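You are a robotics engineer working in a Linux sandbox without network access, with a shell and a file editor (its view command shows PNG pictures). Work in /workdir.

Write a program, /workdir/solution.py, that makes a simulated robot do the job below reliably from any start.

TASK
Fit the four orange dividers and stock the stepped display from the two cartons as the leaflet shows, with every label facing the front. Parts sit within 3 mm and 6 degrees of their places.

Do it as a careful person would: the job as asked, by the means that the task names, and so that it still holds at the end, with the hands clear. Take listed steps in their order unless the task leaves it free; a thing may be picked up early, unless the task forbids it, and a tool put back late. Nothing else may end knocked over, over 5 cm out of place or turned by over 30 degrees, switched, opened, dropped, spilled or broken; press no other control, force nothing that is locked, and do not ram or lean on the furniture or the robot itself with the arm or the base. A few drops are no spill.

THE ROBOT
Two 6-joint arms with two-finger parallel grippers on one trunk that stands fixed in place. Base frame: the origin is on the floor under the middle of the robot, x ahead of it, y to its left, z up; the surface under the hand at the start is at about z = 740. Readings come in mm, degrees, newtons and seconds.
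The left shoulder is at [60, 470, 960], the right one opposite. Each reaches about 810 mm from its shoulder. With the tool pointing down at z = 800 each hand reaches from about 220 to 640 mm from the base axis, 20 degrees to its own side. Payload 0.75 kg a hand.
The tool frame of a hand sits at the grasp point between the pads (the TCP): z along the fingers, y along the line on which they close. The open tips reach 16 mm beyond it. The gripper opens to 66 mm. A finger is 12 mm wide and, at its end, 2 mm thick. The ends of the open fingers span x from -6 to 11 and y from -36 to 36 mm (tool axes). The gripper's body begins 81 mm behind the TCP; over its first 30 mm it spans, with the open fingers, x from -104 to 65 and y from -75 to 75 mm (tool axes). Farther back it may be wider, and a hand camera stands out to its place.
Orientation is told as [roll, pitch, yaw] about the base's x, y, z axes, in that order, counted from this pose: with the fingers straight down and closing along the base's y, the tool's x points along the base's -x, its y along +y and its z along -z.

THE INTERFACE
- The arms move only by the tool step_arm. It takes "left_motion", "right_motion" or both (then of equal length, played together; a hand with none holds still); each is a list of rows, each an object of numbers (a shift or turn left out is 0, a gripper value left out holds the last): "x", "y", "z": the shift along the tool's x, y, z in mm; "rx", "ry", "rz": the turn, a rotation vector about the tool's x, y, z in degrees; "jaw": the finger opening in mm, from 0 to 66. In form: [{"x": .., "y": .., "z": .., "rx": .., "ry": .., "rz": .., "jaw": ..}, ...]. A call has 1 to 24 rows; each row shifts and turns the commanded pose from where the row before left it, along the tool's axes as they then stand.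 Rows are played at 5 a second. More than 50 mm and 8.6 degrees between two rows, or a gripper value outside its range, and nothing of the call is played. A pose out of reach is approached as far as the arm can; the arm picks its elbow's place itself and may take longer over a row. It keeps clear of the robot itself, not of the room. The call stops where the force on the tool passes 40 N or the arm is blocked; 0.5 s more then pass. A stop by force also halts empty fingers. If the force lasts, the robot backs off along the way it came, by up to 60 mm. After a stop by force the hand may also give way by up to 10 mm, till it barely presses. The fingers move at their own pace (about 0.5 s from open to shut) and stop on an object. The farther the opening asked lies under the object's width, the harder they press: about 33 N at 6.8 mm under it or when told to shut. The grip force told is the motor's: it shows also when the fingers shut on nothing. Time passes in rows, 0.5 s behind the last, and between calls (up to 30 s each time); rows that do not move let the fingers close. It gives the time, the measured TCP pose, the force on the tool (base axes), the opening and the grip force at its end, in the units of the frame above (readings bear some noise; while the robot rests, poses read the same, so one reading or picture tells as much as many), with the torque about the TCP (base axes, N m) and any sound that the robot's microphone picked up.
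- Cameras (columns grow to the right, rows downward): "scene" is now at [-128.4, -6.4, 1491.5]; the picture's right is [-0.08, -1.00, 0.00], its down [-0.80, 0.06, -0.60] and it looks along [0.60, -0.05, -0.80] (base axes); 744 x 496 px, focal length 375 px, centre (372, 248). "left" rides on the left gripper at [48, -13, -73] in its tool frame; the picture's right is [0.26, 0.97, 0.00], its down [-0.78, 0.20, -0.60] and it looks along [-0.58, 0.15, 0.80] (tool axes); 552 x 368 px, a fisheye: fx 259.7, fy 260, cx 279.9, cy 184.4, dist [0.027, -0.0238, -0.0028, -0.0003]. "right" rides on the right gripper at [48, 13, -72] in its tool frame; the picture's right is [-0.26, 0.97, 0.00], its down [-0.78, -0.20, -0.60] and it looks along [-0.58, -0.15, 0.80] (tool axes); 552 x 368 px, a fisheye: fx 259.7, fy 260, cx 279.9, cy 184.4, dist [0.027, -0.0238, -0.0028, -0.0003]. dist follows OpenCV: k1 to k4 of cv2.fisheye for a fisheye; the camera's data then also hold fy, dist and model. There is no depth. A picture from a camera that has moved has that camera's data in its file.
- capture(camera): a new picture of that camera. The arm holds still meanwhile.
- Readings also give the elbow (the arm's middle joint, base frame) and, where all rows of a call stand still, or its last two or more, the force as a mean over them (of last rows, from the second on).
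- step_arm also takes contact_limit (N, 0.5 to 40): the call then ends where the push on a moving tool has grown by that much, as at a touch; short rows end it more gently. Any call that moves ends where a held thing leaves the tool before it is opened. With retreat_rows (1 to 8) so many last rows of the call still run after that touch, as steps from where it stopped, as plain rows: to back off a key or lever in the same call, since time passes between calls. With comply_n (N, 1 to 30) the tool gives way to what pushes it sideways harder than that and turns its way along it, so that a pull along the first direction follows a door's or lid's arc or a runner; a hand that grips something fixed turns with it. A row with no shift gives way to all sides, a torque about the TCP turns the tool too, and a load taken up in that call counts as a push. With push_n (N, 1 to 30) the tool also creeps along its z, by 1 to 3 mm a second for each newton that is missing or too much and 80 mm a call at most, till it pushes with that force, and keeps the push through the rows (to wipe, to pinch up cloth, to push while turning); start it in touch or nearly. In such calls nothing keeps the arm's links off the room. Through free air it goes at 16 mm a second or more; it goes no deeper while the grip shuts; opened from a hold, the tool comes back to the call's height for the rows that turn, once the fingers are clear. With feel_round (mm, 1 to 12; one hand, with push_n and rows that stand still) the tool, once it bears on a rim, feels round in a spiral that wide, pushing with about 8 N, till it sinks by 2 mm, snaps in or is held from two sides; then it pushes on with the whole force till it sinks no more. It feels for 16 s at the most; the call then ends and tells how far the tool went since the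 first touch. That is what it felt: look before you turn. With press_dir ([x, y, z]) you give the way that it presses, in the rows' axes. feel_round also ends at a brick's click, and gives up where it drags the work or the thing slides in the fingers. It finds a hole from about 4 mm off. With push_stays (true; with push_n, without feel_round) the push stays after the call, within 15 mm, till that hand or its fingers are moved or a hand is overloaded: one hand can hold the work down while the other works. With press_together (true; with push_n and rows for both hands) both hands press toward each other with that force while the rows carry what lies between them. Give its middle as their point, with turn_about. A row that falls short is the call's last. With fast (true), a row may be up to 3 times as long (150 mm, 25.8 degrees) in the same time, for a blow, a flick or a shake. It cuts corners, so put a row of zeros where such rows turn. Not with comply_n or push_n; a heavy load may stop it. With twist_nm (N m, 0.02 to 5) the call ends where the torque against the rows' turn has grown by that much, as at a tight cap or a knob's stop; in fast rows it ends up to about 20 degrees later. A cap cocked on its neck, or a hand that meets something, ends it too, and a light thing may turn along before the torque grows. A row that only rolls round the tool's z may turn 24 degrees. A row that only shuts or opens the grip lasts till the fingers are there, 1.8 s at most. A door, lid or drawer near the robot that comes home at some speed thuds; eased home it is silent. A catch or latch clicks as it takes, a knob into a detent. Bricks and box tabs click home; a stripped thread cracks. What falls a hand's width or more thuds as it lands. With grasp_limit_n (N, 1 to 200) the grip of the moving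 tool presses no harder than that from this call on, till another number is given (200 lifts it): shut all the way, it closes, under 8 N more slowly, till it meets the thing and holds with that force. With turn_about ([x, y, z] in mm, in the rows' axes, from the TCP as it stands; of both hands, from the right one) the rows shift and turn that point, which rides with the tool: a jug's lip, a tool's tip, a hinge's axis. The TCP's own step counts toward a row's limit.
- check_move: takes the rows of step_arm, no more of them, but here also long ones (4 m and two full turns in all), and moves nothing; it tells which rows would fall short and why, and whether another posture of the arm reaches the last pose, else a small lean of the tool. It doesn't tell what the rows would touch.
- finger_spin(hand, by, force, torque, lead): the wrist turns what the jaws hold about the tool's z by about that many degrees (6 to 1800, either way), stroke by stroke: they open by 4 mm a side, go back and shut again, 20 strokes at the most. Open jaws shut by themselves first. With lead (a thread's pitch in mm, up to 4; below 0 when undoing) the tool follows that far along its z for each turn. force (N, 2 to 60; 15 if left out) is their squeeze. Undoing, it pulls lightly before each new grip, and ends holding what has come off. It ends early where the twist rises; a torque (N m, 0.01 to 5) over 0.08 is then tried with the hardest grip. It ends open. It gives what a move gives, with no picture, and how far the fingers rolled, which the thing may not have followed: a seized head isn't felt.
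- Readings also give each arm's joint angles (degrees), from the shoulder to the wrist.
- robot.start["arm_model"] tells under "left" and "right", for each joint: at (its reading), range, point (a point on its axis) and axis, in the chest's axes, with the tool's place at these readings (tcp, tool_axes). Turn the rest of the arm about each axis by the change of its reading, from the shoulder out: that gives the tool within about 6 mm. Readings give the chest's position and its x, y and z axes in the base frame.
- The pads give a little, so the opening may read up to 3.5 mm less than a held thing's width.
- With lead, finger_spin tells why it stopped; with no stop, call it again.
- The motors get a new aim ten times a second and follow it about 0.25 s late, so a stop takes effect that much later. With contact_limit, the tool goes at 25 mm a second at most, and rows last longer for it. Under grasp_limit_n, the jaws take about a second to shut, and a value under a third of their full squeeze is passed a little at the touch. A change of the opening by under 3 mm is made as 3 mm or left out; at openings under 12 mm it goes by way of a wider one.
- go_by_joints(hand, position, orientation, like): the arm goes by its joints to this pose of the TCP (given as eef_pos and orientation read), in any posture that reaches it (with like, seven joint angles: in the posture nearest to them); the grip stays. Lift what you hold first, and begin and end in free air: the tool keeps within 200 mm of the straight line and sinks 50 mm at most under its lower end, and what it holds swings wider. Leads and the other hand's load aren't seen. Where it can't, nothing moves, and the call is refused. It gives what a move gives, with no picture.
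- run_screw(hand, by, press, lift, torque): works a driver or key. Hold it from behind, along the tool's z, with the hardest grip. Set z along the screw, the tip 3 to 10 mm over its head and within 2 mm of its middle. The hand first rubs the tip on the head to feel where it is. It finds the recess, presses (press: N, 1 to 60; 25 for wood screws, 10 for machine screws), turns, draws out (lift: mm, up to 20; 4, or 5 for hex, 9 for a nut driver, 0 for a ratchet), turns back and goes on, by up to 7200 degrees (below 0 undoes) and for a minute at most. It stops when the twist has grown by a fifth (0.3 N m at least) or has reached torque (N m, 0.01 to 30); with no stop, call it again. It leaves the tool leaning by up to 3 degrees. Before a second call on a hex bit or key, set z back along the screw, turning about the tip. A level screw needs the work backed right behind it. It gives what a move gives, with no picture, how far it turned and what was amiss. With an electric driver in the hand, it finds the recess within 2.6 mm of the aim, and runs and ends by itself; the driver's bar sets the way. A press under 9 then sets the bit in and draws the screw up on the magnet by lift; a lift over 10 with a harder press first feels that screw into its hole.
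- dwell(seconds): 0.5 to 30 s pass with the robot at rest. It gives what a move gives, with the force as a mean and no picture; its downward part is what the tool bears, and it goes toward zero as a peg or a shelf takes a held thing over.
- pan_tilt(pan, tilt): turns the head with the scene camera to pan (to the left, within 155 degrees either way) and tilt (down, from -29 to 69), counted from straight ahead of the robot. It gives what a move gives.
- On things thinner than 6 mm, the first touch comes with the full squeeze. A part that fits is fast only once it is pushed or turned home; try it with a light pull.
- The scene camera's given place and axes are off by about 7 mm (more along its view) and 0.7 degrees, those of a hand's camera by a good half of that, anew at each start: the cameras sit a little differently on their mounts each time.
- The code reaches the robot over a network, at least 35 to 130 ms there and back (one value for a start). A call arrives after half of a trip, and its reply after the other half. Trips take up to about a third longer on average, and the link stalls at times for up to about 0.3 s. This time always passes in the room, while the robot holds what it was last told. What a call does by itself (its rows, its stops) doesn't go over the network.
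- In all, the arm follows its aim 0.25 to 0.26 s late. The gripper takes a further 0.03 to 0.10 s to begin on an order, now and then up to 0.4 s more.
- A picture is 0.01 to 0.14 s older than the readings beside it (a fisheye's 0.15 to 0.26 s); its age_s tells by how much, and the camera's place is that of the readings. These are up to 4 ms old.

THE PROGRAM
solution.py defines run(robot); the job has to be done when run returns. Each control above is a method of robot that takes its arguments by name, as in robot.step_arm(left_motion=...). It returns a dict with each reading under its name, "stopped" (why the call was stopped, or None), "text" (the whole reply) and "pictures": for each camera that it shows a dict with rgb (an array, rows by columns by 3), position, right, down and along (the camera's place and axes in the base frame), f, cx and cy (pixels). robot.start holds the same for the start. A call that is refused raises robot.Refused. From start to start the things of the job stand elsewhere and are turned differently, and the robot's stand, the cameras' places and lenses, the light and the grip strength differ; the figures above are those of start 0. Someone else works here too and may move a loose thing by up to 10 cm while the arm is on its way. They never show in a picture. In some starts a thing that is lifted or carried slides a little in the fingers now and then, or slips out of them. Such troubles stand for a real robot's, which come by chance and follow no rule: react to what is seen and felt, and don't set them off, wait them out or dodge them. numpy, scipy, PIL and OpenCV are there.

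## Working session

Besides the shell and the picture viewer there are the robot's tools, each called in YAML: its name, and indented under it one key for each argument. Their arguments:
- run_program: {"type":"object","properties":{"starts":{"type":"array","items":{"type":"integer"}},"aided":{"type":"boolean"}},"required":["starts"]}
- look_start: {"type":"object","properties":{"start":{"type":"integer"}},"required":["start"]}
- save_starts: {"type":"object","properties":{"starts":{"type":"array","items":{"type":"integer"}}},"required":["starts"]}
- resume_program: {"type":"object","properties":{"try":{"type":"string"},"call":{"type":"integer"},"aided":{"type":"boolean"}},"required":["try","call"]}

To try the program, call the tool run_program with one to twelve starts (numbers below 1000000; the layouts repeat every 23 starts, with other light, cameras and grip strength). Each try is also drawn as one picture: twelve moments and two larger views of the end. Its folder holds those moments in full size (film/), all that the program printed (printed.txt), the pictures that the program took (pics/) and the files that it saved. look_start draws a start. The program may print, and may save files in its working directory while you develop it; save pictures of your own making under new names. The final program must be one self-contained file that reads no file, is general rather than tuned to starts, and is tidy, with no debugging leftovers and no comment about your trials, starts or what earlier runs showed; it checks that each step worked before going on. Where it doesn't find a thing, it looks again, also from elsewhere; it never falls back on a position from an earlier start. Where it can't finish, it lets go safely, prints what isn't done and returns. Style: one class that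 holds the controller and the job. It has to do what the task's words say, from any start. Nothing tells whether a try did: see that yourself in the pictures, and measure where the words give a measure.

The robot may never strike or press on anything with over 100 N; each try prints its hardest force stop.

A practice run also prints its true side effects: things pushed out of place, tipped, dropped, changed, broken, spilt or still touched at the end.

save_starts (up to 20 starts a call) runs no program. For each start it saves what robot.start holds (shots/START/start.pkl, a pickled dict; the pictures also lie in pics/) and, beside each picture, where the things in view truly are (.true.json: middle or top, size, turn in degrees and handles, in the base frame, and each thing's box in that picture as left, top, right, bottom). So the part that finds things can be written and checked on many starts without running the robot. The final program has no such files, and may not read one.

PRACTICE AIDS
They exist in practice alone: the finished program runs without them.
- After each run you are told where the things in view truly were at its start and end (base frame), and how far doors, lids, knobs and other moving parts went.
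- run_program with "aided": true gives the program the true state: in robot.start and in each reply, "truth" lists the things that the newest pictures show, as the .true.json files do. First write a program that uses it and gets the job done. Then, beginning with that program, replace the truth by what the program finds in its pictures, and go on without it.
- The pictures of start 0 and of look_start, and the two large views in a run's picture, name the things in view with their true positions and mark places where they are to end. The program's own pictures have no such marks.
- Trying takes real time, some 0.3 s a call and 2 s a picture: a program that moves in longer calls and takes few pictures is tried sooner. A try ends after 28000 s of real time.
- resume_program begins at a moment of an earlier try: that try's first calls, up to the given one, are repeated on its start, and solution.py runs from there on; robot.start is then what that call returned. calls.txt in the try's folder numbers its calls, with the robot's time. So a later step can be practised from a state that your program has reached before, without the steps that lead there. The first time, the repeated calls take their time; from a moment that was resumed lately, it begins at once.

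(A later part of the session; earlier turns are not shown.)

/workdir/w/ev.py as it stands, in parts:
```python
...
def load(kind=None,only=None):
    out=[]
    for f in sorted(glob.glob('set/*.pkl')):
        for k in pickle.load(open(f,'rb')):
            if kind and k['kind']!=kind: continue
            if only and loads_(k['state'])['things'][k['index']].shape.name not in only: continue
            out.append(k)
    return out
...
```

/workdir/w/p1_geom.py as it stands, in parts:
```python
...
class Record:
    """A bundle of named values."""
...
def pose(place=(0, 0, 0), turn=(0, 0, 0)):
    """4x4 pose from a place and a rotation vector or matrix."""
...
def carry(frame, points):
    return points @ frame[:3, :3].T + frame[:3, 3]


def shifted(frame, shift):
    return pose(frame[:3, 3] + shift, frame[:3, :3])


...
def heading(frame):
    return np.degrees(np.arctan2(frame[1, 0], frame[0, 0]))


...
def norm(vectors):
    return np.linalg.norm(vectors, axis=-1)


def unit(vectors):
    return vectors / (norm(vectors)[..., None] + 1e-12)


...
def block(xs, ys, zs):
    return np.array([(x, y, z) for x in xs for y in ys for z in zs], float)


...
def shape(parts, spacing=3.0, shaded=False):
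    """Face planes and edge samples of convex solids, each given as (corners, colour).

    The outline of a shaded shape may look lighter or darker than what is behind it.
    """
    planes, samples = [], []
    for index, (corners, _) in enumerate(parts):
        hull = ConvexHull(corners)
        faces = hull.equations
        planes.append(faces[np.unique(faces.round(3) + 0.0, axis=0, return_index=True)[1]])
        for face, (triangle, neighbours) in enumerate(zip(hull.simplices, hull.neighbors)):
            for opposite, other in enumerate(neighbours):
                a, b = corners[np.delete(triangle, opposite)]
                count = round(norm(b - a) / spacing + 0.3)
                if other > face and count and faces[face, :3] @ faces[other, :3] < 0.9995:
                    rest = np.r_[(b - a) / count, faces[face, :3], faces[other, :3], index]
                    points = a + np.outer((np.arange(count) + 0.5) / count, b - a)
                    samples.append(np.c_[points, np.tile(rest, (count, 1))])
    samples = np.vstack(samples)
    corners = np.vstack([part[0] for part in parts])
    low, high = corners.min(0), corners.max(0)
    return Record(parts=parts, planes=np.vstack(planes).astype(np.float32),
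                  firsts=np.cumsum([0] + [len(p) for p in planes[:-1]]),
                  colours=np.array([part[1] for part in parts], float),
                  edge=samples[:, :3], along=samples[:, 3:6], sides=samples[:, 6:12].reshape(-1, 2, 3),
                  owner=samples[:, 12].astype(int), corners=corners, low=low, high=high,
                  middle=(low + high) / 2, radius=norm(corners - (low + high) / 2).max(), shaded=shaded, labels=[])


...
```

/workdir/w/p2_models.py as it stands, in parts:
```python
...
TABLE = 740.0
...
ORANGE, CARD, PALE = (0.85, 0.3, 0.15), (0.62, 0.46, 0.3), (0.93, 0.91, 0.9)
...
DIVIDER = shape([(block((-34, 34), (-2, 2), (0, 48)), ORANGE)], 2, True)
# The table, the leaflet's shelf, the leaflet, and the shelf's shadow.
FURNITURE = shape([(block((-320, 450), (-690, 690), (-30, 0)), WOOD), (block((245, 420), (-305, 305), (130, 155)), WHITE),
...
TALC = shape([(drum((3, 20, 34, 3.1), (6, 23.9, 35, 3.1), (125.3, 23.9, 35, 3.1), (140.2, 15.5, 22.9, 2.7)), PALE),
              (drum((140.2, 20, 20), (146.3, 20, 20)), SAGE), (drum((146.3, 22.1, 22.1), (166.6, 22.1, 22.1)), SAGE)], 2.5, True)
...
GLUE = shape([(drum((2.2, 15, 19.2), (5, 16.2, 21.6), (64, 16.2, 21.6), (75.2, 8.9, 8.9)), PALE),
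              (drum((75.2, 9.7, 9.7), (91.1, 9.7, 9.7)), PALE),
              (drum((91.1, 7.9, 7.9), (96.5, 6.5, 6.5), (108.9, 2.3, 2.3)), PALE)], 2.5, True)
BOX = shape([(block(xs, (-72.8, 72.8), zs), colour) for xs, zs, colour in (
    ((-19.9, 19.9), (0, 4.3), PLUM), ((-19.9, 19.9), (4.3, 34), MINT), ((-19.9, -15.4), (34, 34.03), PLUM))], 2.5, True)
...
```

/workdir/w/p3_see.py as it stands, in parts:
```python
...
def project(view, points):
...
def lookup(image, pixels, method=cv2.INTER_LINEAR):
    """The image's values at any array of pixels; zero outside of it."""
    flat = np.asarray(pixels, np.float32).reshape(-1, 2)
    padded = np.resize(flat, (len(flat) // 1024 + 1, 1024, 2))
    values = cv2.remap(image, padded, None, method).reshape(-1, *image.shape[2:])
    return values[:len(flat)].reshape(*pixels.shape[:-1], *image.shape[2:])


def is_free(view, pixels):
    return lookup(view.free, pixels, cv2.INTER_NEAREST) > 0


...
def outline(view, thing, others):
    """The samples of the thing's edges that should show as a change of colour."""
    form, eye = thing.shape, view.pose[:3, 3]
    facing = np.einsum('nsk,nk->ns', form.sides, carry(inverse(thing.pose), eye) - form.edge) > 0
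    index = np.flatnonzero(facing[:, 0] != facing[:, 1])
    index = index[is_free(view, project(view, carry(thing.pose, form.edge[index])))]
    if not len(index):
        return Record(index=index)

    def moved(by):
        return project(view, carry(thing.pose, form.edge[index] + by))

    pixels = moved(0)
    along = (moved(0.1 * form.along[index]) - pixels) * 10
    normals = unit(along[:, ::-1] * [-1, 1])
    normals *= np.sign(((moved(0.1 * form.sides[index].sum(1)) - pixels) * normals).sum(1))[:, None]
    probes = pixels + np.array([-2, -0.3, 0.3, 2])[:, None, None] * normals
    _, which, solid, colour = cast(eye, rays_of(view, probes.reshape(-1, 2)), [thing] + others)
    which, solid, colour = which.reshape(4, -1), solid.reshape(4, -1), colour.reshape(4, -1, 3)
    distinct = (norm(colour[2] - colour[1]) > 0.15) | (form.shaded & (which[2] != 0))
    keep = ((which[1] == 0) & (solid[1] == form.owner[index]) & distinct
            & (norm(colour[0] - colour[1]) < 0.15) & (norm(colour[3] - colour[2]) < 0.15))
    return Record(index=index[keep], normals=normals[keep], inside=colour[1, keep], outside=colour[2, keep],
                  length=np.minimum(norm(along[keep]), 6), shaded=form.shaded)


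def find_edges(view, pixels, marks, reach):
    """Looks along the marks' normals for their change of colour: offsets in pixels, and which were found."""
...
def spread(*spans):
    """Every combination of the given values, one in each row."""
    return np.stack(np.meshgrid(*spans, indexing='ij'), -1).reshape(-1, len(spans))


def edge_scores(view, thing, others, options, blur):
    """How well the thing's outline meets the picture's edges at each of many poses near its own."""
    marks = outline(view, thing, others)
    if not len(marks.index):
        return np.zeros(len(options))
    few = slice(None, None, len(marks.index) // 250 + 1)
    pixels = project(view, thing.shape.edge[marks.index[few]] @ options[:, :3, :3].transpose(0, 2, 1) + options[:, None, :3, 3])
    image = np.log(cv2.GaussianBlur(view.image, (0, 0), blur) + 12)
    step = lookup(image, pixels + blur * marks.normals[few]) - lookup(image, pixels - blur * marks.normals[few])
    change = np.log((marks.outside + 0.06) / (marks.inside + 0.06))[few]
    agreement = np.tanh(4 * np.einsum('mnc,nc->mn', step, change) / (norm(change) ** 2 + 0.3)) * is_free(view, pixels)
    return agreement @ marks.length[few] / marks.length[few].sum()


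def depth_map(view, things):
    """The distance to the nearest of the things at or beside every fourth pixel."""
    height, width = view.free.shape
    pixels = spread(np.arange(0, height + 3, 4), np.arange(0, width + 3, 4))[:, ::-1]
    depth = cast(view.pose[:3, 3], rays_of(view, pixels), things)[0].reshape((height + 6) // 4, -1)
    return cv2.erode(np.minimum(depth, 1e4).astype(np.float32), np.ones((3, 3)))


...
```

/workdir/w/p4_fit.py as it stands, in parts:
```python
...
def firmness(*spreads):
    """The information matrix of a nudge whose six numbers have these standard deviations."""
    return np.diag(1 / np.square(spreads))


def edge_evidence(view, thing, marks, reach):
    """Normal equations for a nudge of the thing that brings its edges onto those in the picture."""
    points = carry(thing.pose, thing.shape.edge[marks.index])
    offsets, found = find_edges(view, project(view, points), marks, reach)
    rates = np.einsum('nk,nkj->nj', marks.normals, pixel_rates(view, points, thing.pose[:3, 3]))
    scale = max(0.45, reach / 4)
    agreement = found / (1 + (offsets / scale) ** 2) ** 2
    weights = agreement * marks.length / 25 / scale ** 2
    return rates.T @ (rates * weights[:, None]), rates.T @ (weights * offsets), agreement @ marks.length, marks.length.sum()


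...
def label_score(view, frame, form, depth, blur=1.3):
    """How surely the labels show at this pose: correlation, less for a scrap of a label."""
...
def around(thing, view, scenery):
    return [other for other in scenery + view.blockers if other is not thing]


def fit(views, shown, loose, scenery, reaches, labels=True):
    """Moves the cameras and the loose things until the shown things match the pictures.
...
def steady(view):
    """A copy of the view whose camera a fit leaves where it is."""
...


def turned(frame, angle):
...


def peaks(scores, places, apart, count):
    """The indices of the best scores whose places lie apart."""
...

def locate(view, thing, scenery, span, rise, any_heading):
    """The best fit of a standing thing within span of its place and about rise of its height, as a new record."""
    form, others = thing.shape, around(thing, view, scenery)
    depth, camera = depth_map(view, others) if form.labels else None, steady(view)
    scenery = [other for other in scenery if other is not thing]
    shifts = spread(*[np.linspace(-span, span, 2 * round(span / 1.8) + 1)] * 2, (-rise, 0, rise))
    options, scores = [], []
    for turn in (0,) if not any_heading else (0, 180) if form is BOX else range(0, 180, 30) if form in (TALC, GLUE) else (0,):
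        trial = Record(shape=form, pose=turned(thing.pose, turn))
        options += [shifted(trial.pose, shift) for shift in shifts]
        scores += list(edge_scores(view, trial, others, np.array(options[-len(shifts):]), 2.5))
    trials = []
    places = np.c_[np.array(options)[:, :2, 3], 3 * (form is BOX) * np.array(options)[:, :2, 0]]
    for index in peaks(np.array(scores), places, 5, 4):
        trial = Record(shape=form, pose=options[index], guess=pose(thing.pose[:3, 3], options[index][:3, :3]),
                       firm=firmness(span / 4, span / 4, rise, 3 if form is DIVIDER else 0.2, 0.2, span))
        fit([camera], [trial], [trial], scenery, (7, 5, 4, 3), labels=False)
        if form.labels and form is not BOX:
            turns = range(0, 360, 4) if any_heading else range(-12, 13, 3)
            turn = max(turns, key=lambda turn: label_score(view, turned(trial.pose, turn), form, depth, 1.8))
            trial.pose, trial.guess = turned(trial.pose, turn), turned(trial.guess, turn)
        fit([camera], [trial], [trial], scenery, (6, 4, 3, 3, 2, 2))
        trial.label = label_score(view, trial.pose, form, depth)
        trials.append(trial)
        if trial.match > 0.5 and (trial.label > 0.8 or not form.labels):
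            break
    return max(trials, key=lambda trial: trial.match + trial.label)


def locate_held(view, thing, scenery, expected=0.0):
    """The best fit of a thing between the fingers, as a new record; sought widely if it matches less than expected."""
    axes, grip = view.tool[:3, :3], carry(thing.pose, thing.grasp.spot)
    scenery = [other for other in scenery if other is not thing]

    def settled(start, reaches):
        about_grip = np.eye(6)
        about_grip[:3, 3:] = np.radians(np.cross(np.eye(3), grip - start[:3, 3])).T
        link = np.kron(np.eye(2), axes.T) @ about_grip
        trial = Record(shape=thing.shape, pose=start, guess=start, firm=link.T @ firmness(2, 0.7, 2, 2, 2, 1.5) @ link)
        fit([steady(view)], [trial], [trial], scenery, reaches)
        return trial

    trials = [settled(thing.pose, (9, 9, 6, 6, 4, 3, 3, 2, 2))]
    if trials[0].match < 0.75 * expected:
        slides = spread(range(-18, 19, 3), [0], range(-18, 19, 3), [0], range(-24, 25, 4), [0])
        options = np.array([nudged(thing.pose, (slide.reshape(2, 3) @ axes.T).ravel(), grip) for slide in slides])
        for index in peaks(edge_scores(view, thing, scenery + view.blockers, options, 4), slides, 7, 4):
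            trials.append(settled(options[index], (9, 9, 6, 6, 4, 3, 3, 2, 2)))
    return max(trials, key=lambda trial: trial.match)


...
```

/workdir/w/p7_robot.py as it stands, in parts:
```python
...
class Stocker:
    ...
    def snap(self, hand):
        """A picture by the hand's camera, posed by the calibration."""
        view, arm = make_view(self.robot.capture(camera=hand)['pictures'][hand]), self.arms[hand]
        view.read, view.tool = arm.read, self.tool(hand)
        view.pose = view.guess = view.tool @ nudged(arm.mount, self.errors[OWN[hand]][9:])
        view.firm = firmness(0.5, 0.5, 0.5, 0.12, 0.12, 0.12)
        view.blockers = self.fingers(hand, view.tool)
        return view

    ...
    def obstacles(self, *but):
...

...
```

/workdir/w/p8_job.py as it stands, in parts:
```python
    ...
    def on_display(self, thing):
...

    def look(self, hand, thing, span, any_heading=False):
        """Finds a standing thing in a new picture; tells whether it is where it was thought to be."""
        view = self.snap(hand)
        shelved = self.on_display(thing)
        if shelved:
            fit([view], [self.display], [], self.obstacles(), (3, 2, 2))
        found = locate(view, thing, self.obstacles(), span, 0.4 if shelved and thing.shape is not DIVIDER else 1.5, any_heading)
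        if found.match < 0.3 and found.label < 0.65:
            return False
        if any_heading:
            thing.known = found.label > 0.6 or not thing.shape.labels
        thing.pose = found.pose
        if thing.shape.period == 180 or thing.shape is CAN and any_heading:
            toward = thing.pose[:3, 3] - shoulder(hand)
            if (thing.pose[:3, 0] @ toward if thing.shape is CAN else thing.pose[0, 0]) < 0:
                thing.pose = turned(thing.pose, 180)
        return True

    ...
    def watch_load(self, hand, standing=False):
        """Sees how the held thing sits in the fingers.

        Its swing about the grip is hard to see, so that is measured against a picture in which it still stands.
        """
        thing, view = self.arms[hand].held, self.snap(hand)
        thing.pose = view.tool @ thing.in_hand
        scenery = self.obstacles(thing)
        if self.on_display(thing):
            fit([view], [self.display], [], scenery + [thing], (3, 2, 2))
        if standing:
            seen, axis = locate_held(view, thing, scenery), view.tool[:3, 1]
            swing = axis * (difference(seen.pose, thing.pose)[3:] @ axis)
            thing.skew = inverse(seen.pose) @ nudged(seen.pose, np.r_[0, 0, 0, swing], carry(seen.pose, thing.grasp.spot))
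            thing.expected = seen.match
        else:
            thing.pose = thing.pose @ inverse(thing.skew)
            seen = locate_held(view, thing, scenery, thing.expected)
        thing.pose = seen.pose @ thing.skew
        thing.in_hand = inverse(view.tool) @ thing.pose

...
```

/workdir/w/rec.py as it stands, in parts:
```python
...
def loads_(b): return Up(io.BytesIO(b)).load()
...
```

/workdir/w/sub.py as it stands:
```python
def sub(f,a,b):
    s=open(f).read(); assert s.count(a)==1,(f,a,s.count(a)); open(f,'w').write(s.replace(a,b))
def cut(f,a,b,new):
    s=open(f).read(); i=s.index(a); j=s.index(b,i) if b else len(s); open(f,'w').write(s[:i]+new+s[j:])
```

```bash
cd /workdir/w; export OMP_NUM_THREADS=1 OPENBLAS_NUM_THREADS=1; mkdir -p bak17; cp p[1-8]_*.py bak17/
python3 - <<'E'
from sub import *
f='p3_see.py'
sub(f,'''    """The samples of the thing's edges that should show as a change of colour."""''','''    """The samples of the thing's edges that should show as a change of colour or, at a crease, of shade."""''')
sub(f,'''    index = np.flatnonzero(facing[:, 0] != facing[:, 1])
''','''    crease = facing.all(1) & (form.sides.prod(1).sum(1) < 0.3) & form.shaded
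    index = np.flatnonzero((facing[:, 0] != facing[:, 1]) | crease)
''')
sub(f,'''    distinct = (norm(colour[2] - colour[1]) > 0.15) | (form.shaded & (which[2] != 0))
''','''    distinct = (norm(colour[2] - colour[1]) > 0.15) | (form.shaded & (which[2] != 0)) | (crease[index] & (solid[2] == solid[1]))
''')
cut(f,"    step = lookup(image, pixels + blur * marks.normals[few])","def depth_map",'''    step, other = (lookup(image, pixels + blur * way) - lookup(image, pixels - blur * way)
                   for way in (marks.normals[few], marks.normals[few, ::-1] * [-1, 1]))
    change = np.log((marks.outside + 0.06) / (marks.inside + 0.06))[few]
    agreement = np.tanh(4 * np.einsum('mnc,nc->mn', step, change) / (norm(change) ** 2 + 0.3))
    if marks.shaded:
        trust = np.minimum(norm(change) / 2, 0.6)
        agreement = trust * agreement + (1 - trust) * (np.tanh(4 * norm(step)) - np.tanh(4 * norm(other)))
    return agreement * is_free(view, pixels) @ marks.length[few] / marks.length[few].sum()


''')
f='p4_fit.py'
sub(f,'''    points = carry(thing.pose, thing.shape.edge[marks.index])
    offsets''','''    points = carry(thing.pose, (thing.shape.edge + thing.shape.trim)[marks.index])
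    offsets''')
sub(f,'''    agreement = found / (1 + (offsets / scale) ** 2) ** 2
    weights = agreement * marks.length / 25 / scale ** 2
''','''    weights = found / (1 + (offsets / scale) ** 2) ** 2 * marks.length / 25 / scale ** 2
    agreement = found / (1 + (offsets / max(scale, marks.shaded)) ** 2) ** 2
''')
sub('p1_geom.py',"shaded=shaded, labels=[])","shaded=shaded, labels=[], trim=0)")
cut(f,"def locate(view","def locate_held",'''def locate(view, thing, scenery, span, rise, any_heading):
    """The best fit of a standing thing within span of its place and about rise of its height, as a new record."""
    form, others = thing.shape, around(thing, view, scenery)
    depth, camera = depth_map(view, others) if form.labels else None, steady(view)
    scenery = [other for other in scenery if other is not thing]
    shifts = spread(*[np.linspace(-span, span, 2 * round(span / 1.8) + 1)] * 2, (-rise, 0, rise))
    oval = form in (TALC, GLUE)
    options, scores = [], []
    for turn in (0,) if not any_heading else (0, 180) if form is BOX else range(0, 180, 20) if oval else (0,):
        trial = Record(shape=form, pose=turned(thing.pose, turn))
        options += [shifted(trial.pose, shift) for shift in shifts]
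        scores += list(edge_scores(view, trial, others, np.array(options[-len(shifts):]), 2.5))
    places = np.c_[np.array(options)[:, :2, 3], 6 * np.array(options)[:, :2, 0]]
    starts = [options[index] for index in peaks(np.array(scores), places, 4, 5)]
    trials = []
    for start in starts[:1] + [thing.pose] + starts[1:]:
        trial = Record(shape=form, pose=start, guess=pose(thing.pose[:3, 3], start[:3, :3]),
                       firm=firmness(span / 3, span / 3, rise, 3 if form is DIVIDER else 0.2, 0.2, 8))
        fit([camera], [trial], [trial], scenery, (5, 4, 3, 3), labels=False)
        if form.labels and form is not BOX:
            turns = np.arange(-12, 13, 3)
            turns = turns if not any_heading else np.r_[turns, turns + 180] if oval else range(0, 360, 4)
            score, turn = max((label_score(view, turned(trial.pose, turn), form, depth, 1.8), turn) for turn in turns)
            if score > 0.3:
                trial.pose, trial.guess = turned(trial.pose, turn), turned(trial.guess, turn)
        fit([camera], [trial], [trial], scenery, (4, 3, 3, 2, 2))
        trial.label = label_score(view, trial.pose, form, depth)
        trials.append(trial)
        if trial.match > 0.65 and trial.label > 0.7:
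            break
    return max(trials, key=lambda trial: trial.match + trial.label)


''')
f='p8_job.py'
sub(f,"found = locate(view, thing, self.obstacles(), span, 0.4 if shelved and thing.shape is not DIVIDER else 1.5, any_heading)",
"""rise = 2.5 if not shelved else 1.5 if thing.shape is DIVIDER else 0.4
        found = locate(view, thing, self.surroundings(thing), span, rise, any_heading)""")
sub(f,"    def look(self,",'''    def surroundings(self, thing):
        """What may hide a standing thing; the slots of the rest are not known exactly enough to tell what they hide."""
        if thing.shape is not DIVIDER or self.on_display(thing):
            return self.obstacles(thing)
        return self.obstacles(thing) + [Record(shape=COLLAR, pose=pose((*thing.pose[:2, 3], TABLE), Z * heading(thing.pose)))]

    def look(self,''')
sub('p2_models.py',"# The table, the leaflet","COLLAR = shape([(block((-44, 44), (-11, 11), (0, 26)), CARD)], 100)\n# The table, the leaflet")
E
time python3 ev.py look all 5
```

```text
can        table n  29 bad  0 mean [-0.7  0.4  1.8  0.2] sd [2.32 1.75 0.85 0.72] m10% 0.61 l10% 0.30 t 1.1
can        shelf n  22 bad  3 mean [-0.3  0.   1.8  1. ] sd [0.33 0.56 0.12 1.05] m10% 0.37 l10% 0.76 t 1.3
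      (16,390) True m0.33 l0.75 [-0.1  1.9  1.5  3.7] lean 0.0/0
      (22,1027) True m0.38 l0.81 [-0.3  1.7  1.6  4.5] lean 0.1/0
      (7,497) True m0.37 l0.84 [-0.3  0.3  1.5  4. ] lean 0.0/0
divider    table n  42 bad  0 mean [-0.1 -0.4  0.7 -0.1] sd [2.17 2.18 0.77 0.61] m10% 0.52 l10% 0.00 t 0.4
divider    shelf n  37 bad  8 mean [-0.6 -0.   1.1  0.1] sd [0.8  0.47 0.45 0.44] m10% 0.46 l10% 0.00 t 0.5
      (16,213) True m0.54 l0.00 [-2.2 -0.9  0.7 -0.8] lean 0.3/0
      (16,242) True m0.46 l0.00 [-2.3  0.1  0.8  0.4] lean 1.4/0
      (16,952) True m0.50 l0.00 [-2.9 -2.3  0.2 -0.3] lean 2.2/0
      (3,162) True m0.63 l0.00 [-1.7  1.1 -0.2 -0. ] lean 1.0/0
      (7,183) True m0.47 l0.00 [-1.8 -0.9  0.6 -0.1] lean 2.2/176
gel        table n   8 bad  0 mean [-0.4  0.7  1.4 -0.7] sd [2.44 1.05 0.78 0.45] m10% 0.60 l10% 0.83 t 0.9
gel        shelf n  20 bad  3 mean [ 0.4 -0.1  1.6 -0.5] sd [0.32 0.6  0.13 0.98] m10% 0.50 l10% 0.84 t 1.3
      (3,846) True m0.67 l0.72 [-2.1  0.1  1.5 -0.9] lean 0.0/0
      (7,522) False m0.23 l0.20 [-10.3  -1.5   1.2  -1.3] lean 0.0/0
      (7,525) True m0.39 l0.39 [-0.3 -2.2  1.4 -0.7] lean 0.1/0
glue       table n   8 bad  0 mean [-1.4  0.4  1.  -0. ] sd [2.28 1.54 0.65 0.64] m10% 0.56 l10% 0.70 t 1.1
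glue       shelf n  12 bad  0 mean [-0.2 -0.4  0.9 -0.1] sd [0.25 0.86 0.09 0.63] m10% 0.48 l10% 0.84 t 1.2
talc       table n  34 bad  3 mean [-2.9 -2.   2.7  0.1] sd [3.11 1.92 1.6  0.33] m10% 0.50 l10% 0.01 t 1.3
      (3,174) True m0.57 l0.00 [-6.6 -5.3  5.7 -0.8] lean 0.1/0
      (3,197) True m0.61 l0.00 [-6.8 -5.7  5.6 -1.2] lean 0.1/0
      (3,221) True m0.59 l0.00 [-6.5 -5.2  5.2 -0.3] lean 0.1/0
talc       shelf n  40 bad  0 mean [0.6 0.2 2.6 0.1] sd [0.47 0.7  0.32 0.3 ] m10% 0.44 l10% 0.49 t 1.5
toothpaste table n  19 bad  0 mean [-0.   0.1  1.6 -0. ] sd [2.84 1.64 1.31 0.25] m10% 0.67 l10% 0.95 t 0.3
toothpaste shelf n  38 bad  1 mean [-0.1  0.6  2.  -0.1] sd [0.48 0.49 0.42 0.24] m10% 0.67 l10% 0.93 t 0.6
      (22,664) True m0.80 l0.95 [-0.5  2.   1.9 -0.3] lean 0.2/0
tub        table n  19 bad  0 mean [-0.8  0.7  1.9  0.1] sd [2.5  1.35 0.72 0.3 ] m10% 0.65 l10% 0.67 t 0.8
tub        shelf n  62 bad  1 mean [-0.  -0.1  1.8  0.3] sd [0.29 0.4  0.17 0.48] m10% 0.50 l10% 0.51 t 1.5
      (22,807) True m0.49 l0.36 [-0.3 -0.6  1.6 -7.7] lean 0.1/0
real	3m19.025s
user	6m27.690s
sys	0m3.791s
```

```bash
cd /workdir/w; export OMP_NUM_THREADS=1 OPENBLAS_NUM_THREADS=1; python3 ev.py draw "[(16,390),(22,1027),(7,497),(22,807),(3,846),(16,952)]" 110
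```

```text
(no output)
```

View /workdir/w/a.png

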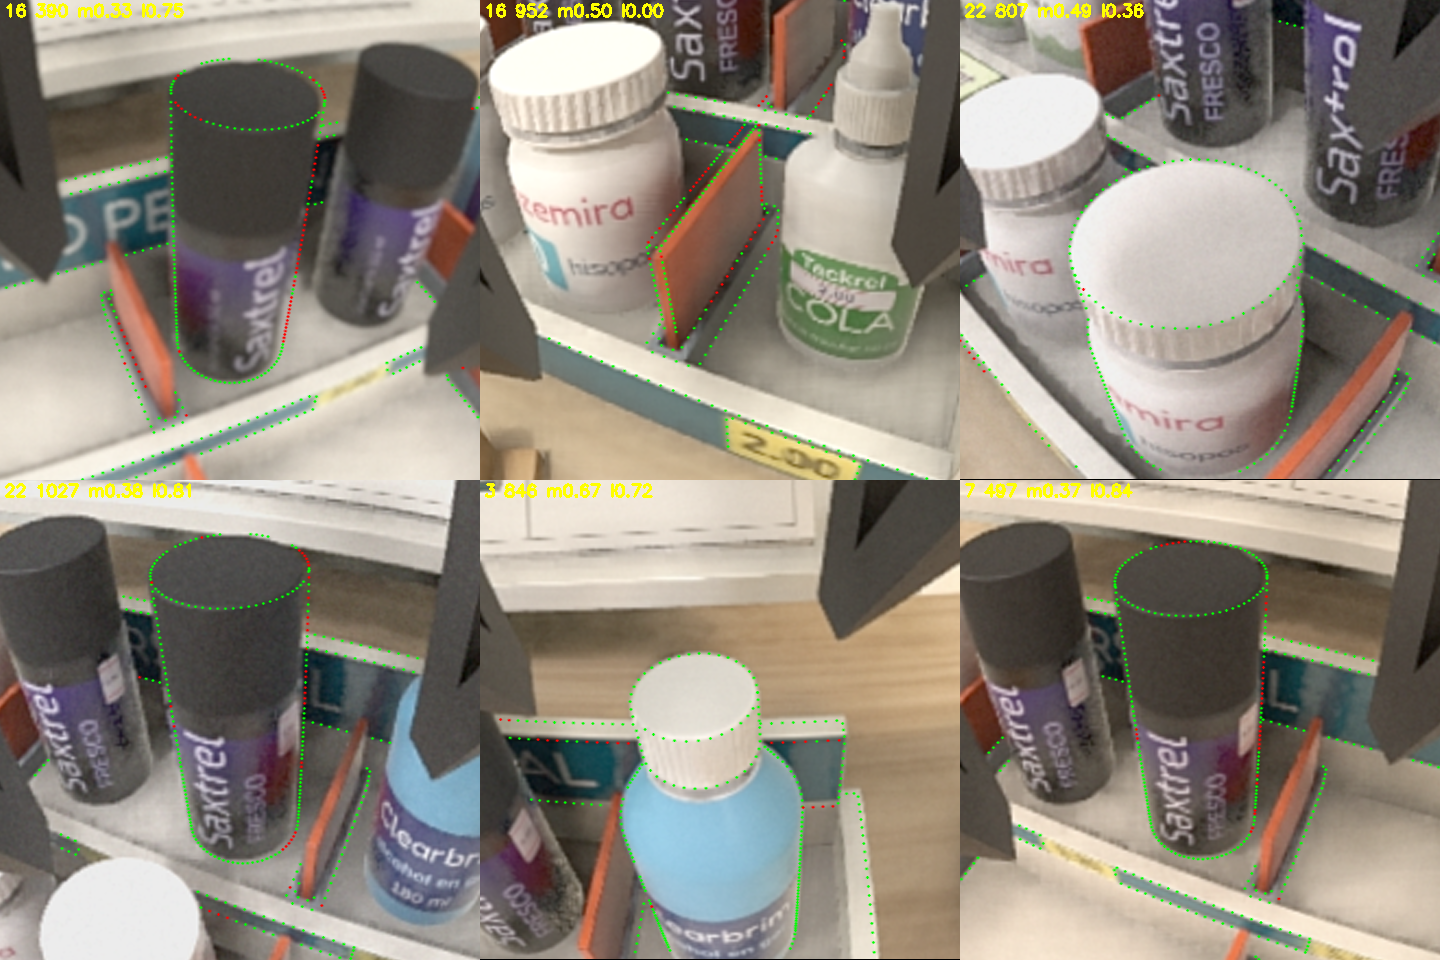

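```bash
cd /workdir/w; export OMP_NUM_THREADS=1 OPENBLAS_NUM_THREADS=1; python3 - <<'E'
from sub import *
f='p8_job.py'
sub(f,"fit([view], [self.display], [], self.obstacles(), (3, 2, 2))","fit([view], [self.display], [], self.obstacles(), (6, 4, 3, 2, 2))")
sub(f,"fit([view], [self.display], [], scenery + [thing], (3, 2, 2))","fit([view], [self.display], [], scenery + [thing], (6, 4, 3, 2, 2))")
sub('p7_robot.py',"view.firm = firmness(0.5, 0.5, 0.5, 0.12, 0.12, 0.12)","view.firm = firmness(0.8, 0.8, 0.8, 0.2, 0.2, 0.2)")
E
cat > resid.py <<'E'
# mean edge residual (mm, outward +) by height and side, after each good standing fit
from ev import *
def res(k):
    s=Stocker.__new__(Stocker); vars(s).update(loads_(k['state'])); p=dict(k['pic']); p['rgb']=cv2.imdecode(p['rgb'],1)
    s.robot=Record(capture=lambda camera:{'pictures':{camera:p}}); t=s.things[k['index']]; got=Record(); a=dev.locate
    def g(view,*x): got.view=view; got.found=a(view,*x); return got.found
    dev.locate=g; ok=s.look(k['hand'],t,*k['args']); dev.locate=a
    if not ok: return None
    v,f=got.view,got.found; m=outline(v,f,s.obstacles(t)+v.blockers); P=carry(f.pose,f.shape.edge[m.index]); off,found=find_edges(v,project(v,P),m,4)
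    mm=off*norm(P-v.pose[:3,3])/260; al=unit(f.shape.along[m.index]); right=np.sign((P-f.pose[:3,3])@np.cross(f.pose[:3,3]-v.pose[:3,3],Z)); far=np.sign((P-f.pose[:3,3])[:,:2]@(f.pose[:3,3]-v.pose[:3,3])[:2])
    kind=np.where(abs(al[:,2])>.5,0,np.where(far>0,1,2)); z=f.shape.edge[m.index][:,2]
    return t.shape.name,np.c_[z,kind,right,mm][found]
if __name__=='__main__':
    K=load('look',sys.argv[1].split(','))[::int(sys.argv[2])]
    with mp.Pool(2) as P: R=[r for r in P.map(res,K,2) if r]
    for name in sorted({r[0] for r in R}):
        print(name); A=[r[1] for r in R if r[0]==name]; allz=np.vstack(A)
        for lo in np.arange(0,allz[:,0].max(),15):
            w=[(np.median(l[:,3])+np.median(r[:,3]))/2 for a in A if len(l:=a[(a[:,1]==0)&(a[:,2]<0)&(a[:,0]>=lo)&(a[:,0]<lo+15)])>1 and len(r:=a[(a[:,1]==0)&(a[:,2]>0)&(a[:,0]>=lo)&(a[:,0]<lo+15)])>1]
            if len(w)>4: print('   side z %3d: %.2f (%.2f..%.2f) n %d'%(lo,np.median(w),*np.percentile(w,[25,75]),len(w)))
        for z in np.unique(allz[allz[:,1]>0,0].round(1)):
            for kind in (1,2):
                w=[np.median(l[:,3]) for a in A if len(l:=a[(a[:,1]==kind)&(abs(a[:,0]-z)<.06)])>3]
                if len(w)>4: print('   rim z %.1f %s: %.2f (%.2f..%.2f) n %d'%(z,'far' if kind==1 else 'near',np.median(w),*np.percentile(w,[25,75]),len(w)))
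E
python3 -c "
import pickle
K=pickle.load(open('set/017_start7.pkl','rb'))
print({t['name']:t.get('size') for k in K for t in k['truth'] or []})"; python3 resid.py can,gel,glue,tub,talc,toothpaste 1
```

```text
{'shelf divider': [4.0, 68.0, 48.0], 'baby talc bottle': [70.0, 48.0, 168.0], 'body spray can': [49.0, 49.0, 128.0], 'blue gel bottle': [52.0, 52.0, 137.0], 'mint toothpaste box': [146.0, 40.0, 34.0], 'cotton swab tub': [55.0, 55.0, 86.0], 'school glue bottle': [43.0, 32.0, 109.0], 'divider rest': [190.0, 80.0, 24.0], 'shallow carton': [200.0, 270.0, 35.0], 'leaflet': [420.0, 193.0, 265.0]}
can
   side z   0: -1.18 (-1.44..-0.93) n 46
   side z  15: -0.91 (-1.13..-0.56) n 47
   side z  30: -0.88 (-1.32..-0.50) n 47
   side z  45: -0.76 (-1.03..-0.49) n 48
   side z  60: -0.40 (-1.09..0.01) n 51
   side z  75: -0.12 (-0.56..0.12) n 51
   side z  90: -0.02 (-0.38..0.04) n 51
   side z 105: 0.01 (-0.15..0.06) n 51
   side z 120: -0.00 (-0.08..0.04) n 50
   rim z 2.0 near: -0.42 (-0.59..-0.29) n 45
   rim z 127.7 far: -0.02 (-0.09..0.03) n 51
   rim z 127.7 near: -0.06 (-0.22..0.04) n 51
gel
   side z   0: -1.27 (-1.50..-0.14) n 28
   side z  15: -0.96 (-1.08..-0.53) n 28
   side z  30: -0.90 (-1.13..-0.44) n 28
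   side z  45: -0.37 (-0.69..-0.21) n 28
   side z  60: -0.10 (-0.13..-0.05) n 25
   side z  75: -0.09 (-0.18..-0.03) n 24
   side z  90: 0.04 (-0.04..0.13) n 28
   side z 105: -0.20 (-0.26..-0.08) n 26
   side z 120: 0.02 (0.01..0.06) n 28
   rim z 3.0 near: -0.94 (-1.10..-0.60) n 27
   rim z 91.9 far: -0.20 (-0.27..-0.12) n 19
   rim z 91.9 near: -0.34 (-0.39..-0.26) n 26
   rim z 115.5 near: -1.08 (-1.17..-0.14) n 26
   rim z 119.3 near: 0.06 (0.01..0.15) n 28
   rim z 136.1 far: 0.00 (-0.11..0.19) n 27
   rim z 136.1 near: -0.11 (-0.17..0.02) n 28
glue
   side z   0: -0.07 (-0.95..0.10) n 20
   side z  15: -0.41 (-0.55..-0.13) n 20
   side z  30: -0.13 (-0.20..-0.10) n 20
   side z  45: -0.24 (-0.27..-0.22) n 20
   side z  60: -0.20 (-0.27..-0.13) n 19
   side z  75: 0.03 (-0.01..0.09) n 19
   side z  90: -0.46 (-0.58..-0.37) n 20
   side z 105: -0.20 (-0.26..-0.07) n 19
   rim z 2.2 near: -2.26 (-2.31..-2.25) n 10
   rim z 5.0 near: -1.34 (-1.43..0.15) n 20
   rim z 64.0 far: -0.54 (-0.63..-0.44) n 20
   rim z 64.0 near: -0.59 (-0.66..-0.44) n 7
   rim z 91.1 far: -0.47 (-0.54..-0.38) n 20
   rim z 91.1 near: -0.04 (-0.31..0.05) n 20
talc
   side z   0: -0.32 (-0.82..-0.09) n 46
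   side z  15: -0.18 (-0.31..-0.09) n 46
   side z  30: -0.17 (-0.23..-0.09) n 47
   side z  45: -0.15 (-0.23..-0.08) n 52
   side z  60: -0.14 (-0.24..-0.06) n 58
   side z  75: -0.11 (-0.23..-0.04) n 66
   side z  90: -0.09 (-0.19..0.02) n 68
   side z 105: -0.08 (-0.18..-0.00) n 70
   side z 120: -0.29 (-0.49..-0.15) n 73
   side z 135: -0.27 (-0.45..-0.09) n 60
   side z 150: 0.02 (-0.07..0.10) n 74
   rim z 6.0 far: -0.03 (-0.15..0.02) n 6
   rim z 6.0 near: -0.21 (-1.54..-0.11) n 46
   rim z 125.3 far: -0.81 (-0.98..-0.65) n 44
   rim z 125.3 near: -0.79 (-1.07..-0.61) n 51
   rim z 140.2 far: -0.06 (-0.09..0.12) n 9
   rim z 140.2 near: 1.27 (1.13..1.37) n 74
   rim z 146.3 near: 0.20 (0.13..0.51) n 74
   rim z 166.6 far: -0.22 (-0.47..-0.02) n 70
   rim z 166.6 near: 0.05 (-0.07..0.19) n 74
toothpaste
   side z   0: -0.40 (-0.72..-0.22) n 32
   side z  15: -0.27 (-0.34..-0.24) n 13
   rim z 0.0 far: -0.40 (-0.64..-0.35) n 5
   rim z 0.0 near: -0.72 (-0.86..-0.65) n 13
   rim z 4.3 far: -0.13 (-0.22..-0.02) n 13
   rim z 4.3 near: -0.11 (-0.13..-0.09) n 31
   rim z 34.0 far: -0.19 (-0.21..-0.14) n 57
   rim z 34.0 near: -0.08 (-0.17..-0.02) n 57
tub
   side z   0: -0.37 (-0.74..0.02) n 81
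   side z  15: -0.14 (-0.36..-0.01) n 81
   side z  30: -0.04 (-0.11..0.01) n 81
   side z  45: -0.09 (-0.17..-0.03) n 79
   side z  75: 0.27 (0.13..0.36) n 81
   rim z 6.0 near: -0.18 (-0.89..0.06) n 81
   rim z 54.5 far: -0.15 (-0.18..-0.08) n 17
   rim z 54.5 near: -0.24 (-0.29..-0.13) n 80
   rim z 73.9 near: 0.24 (0.10..0.35) n 76
   rim z 85.5 far: -0.24 (-0.39..-0.10) n 81
   rim z 85.5 near: -0.02 (-0.15..0.08) n 81
```

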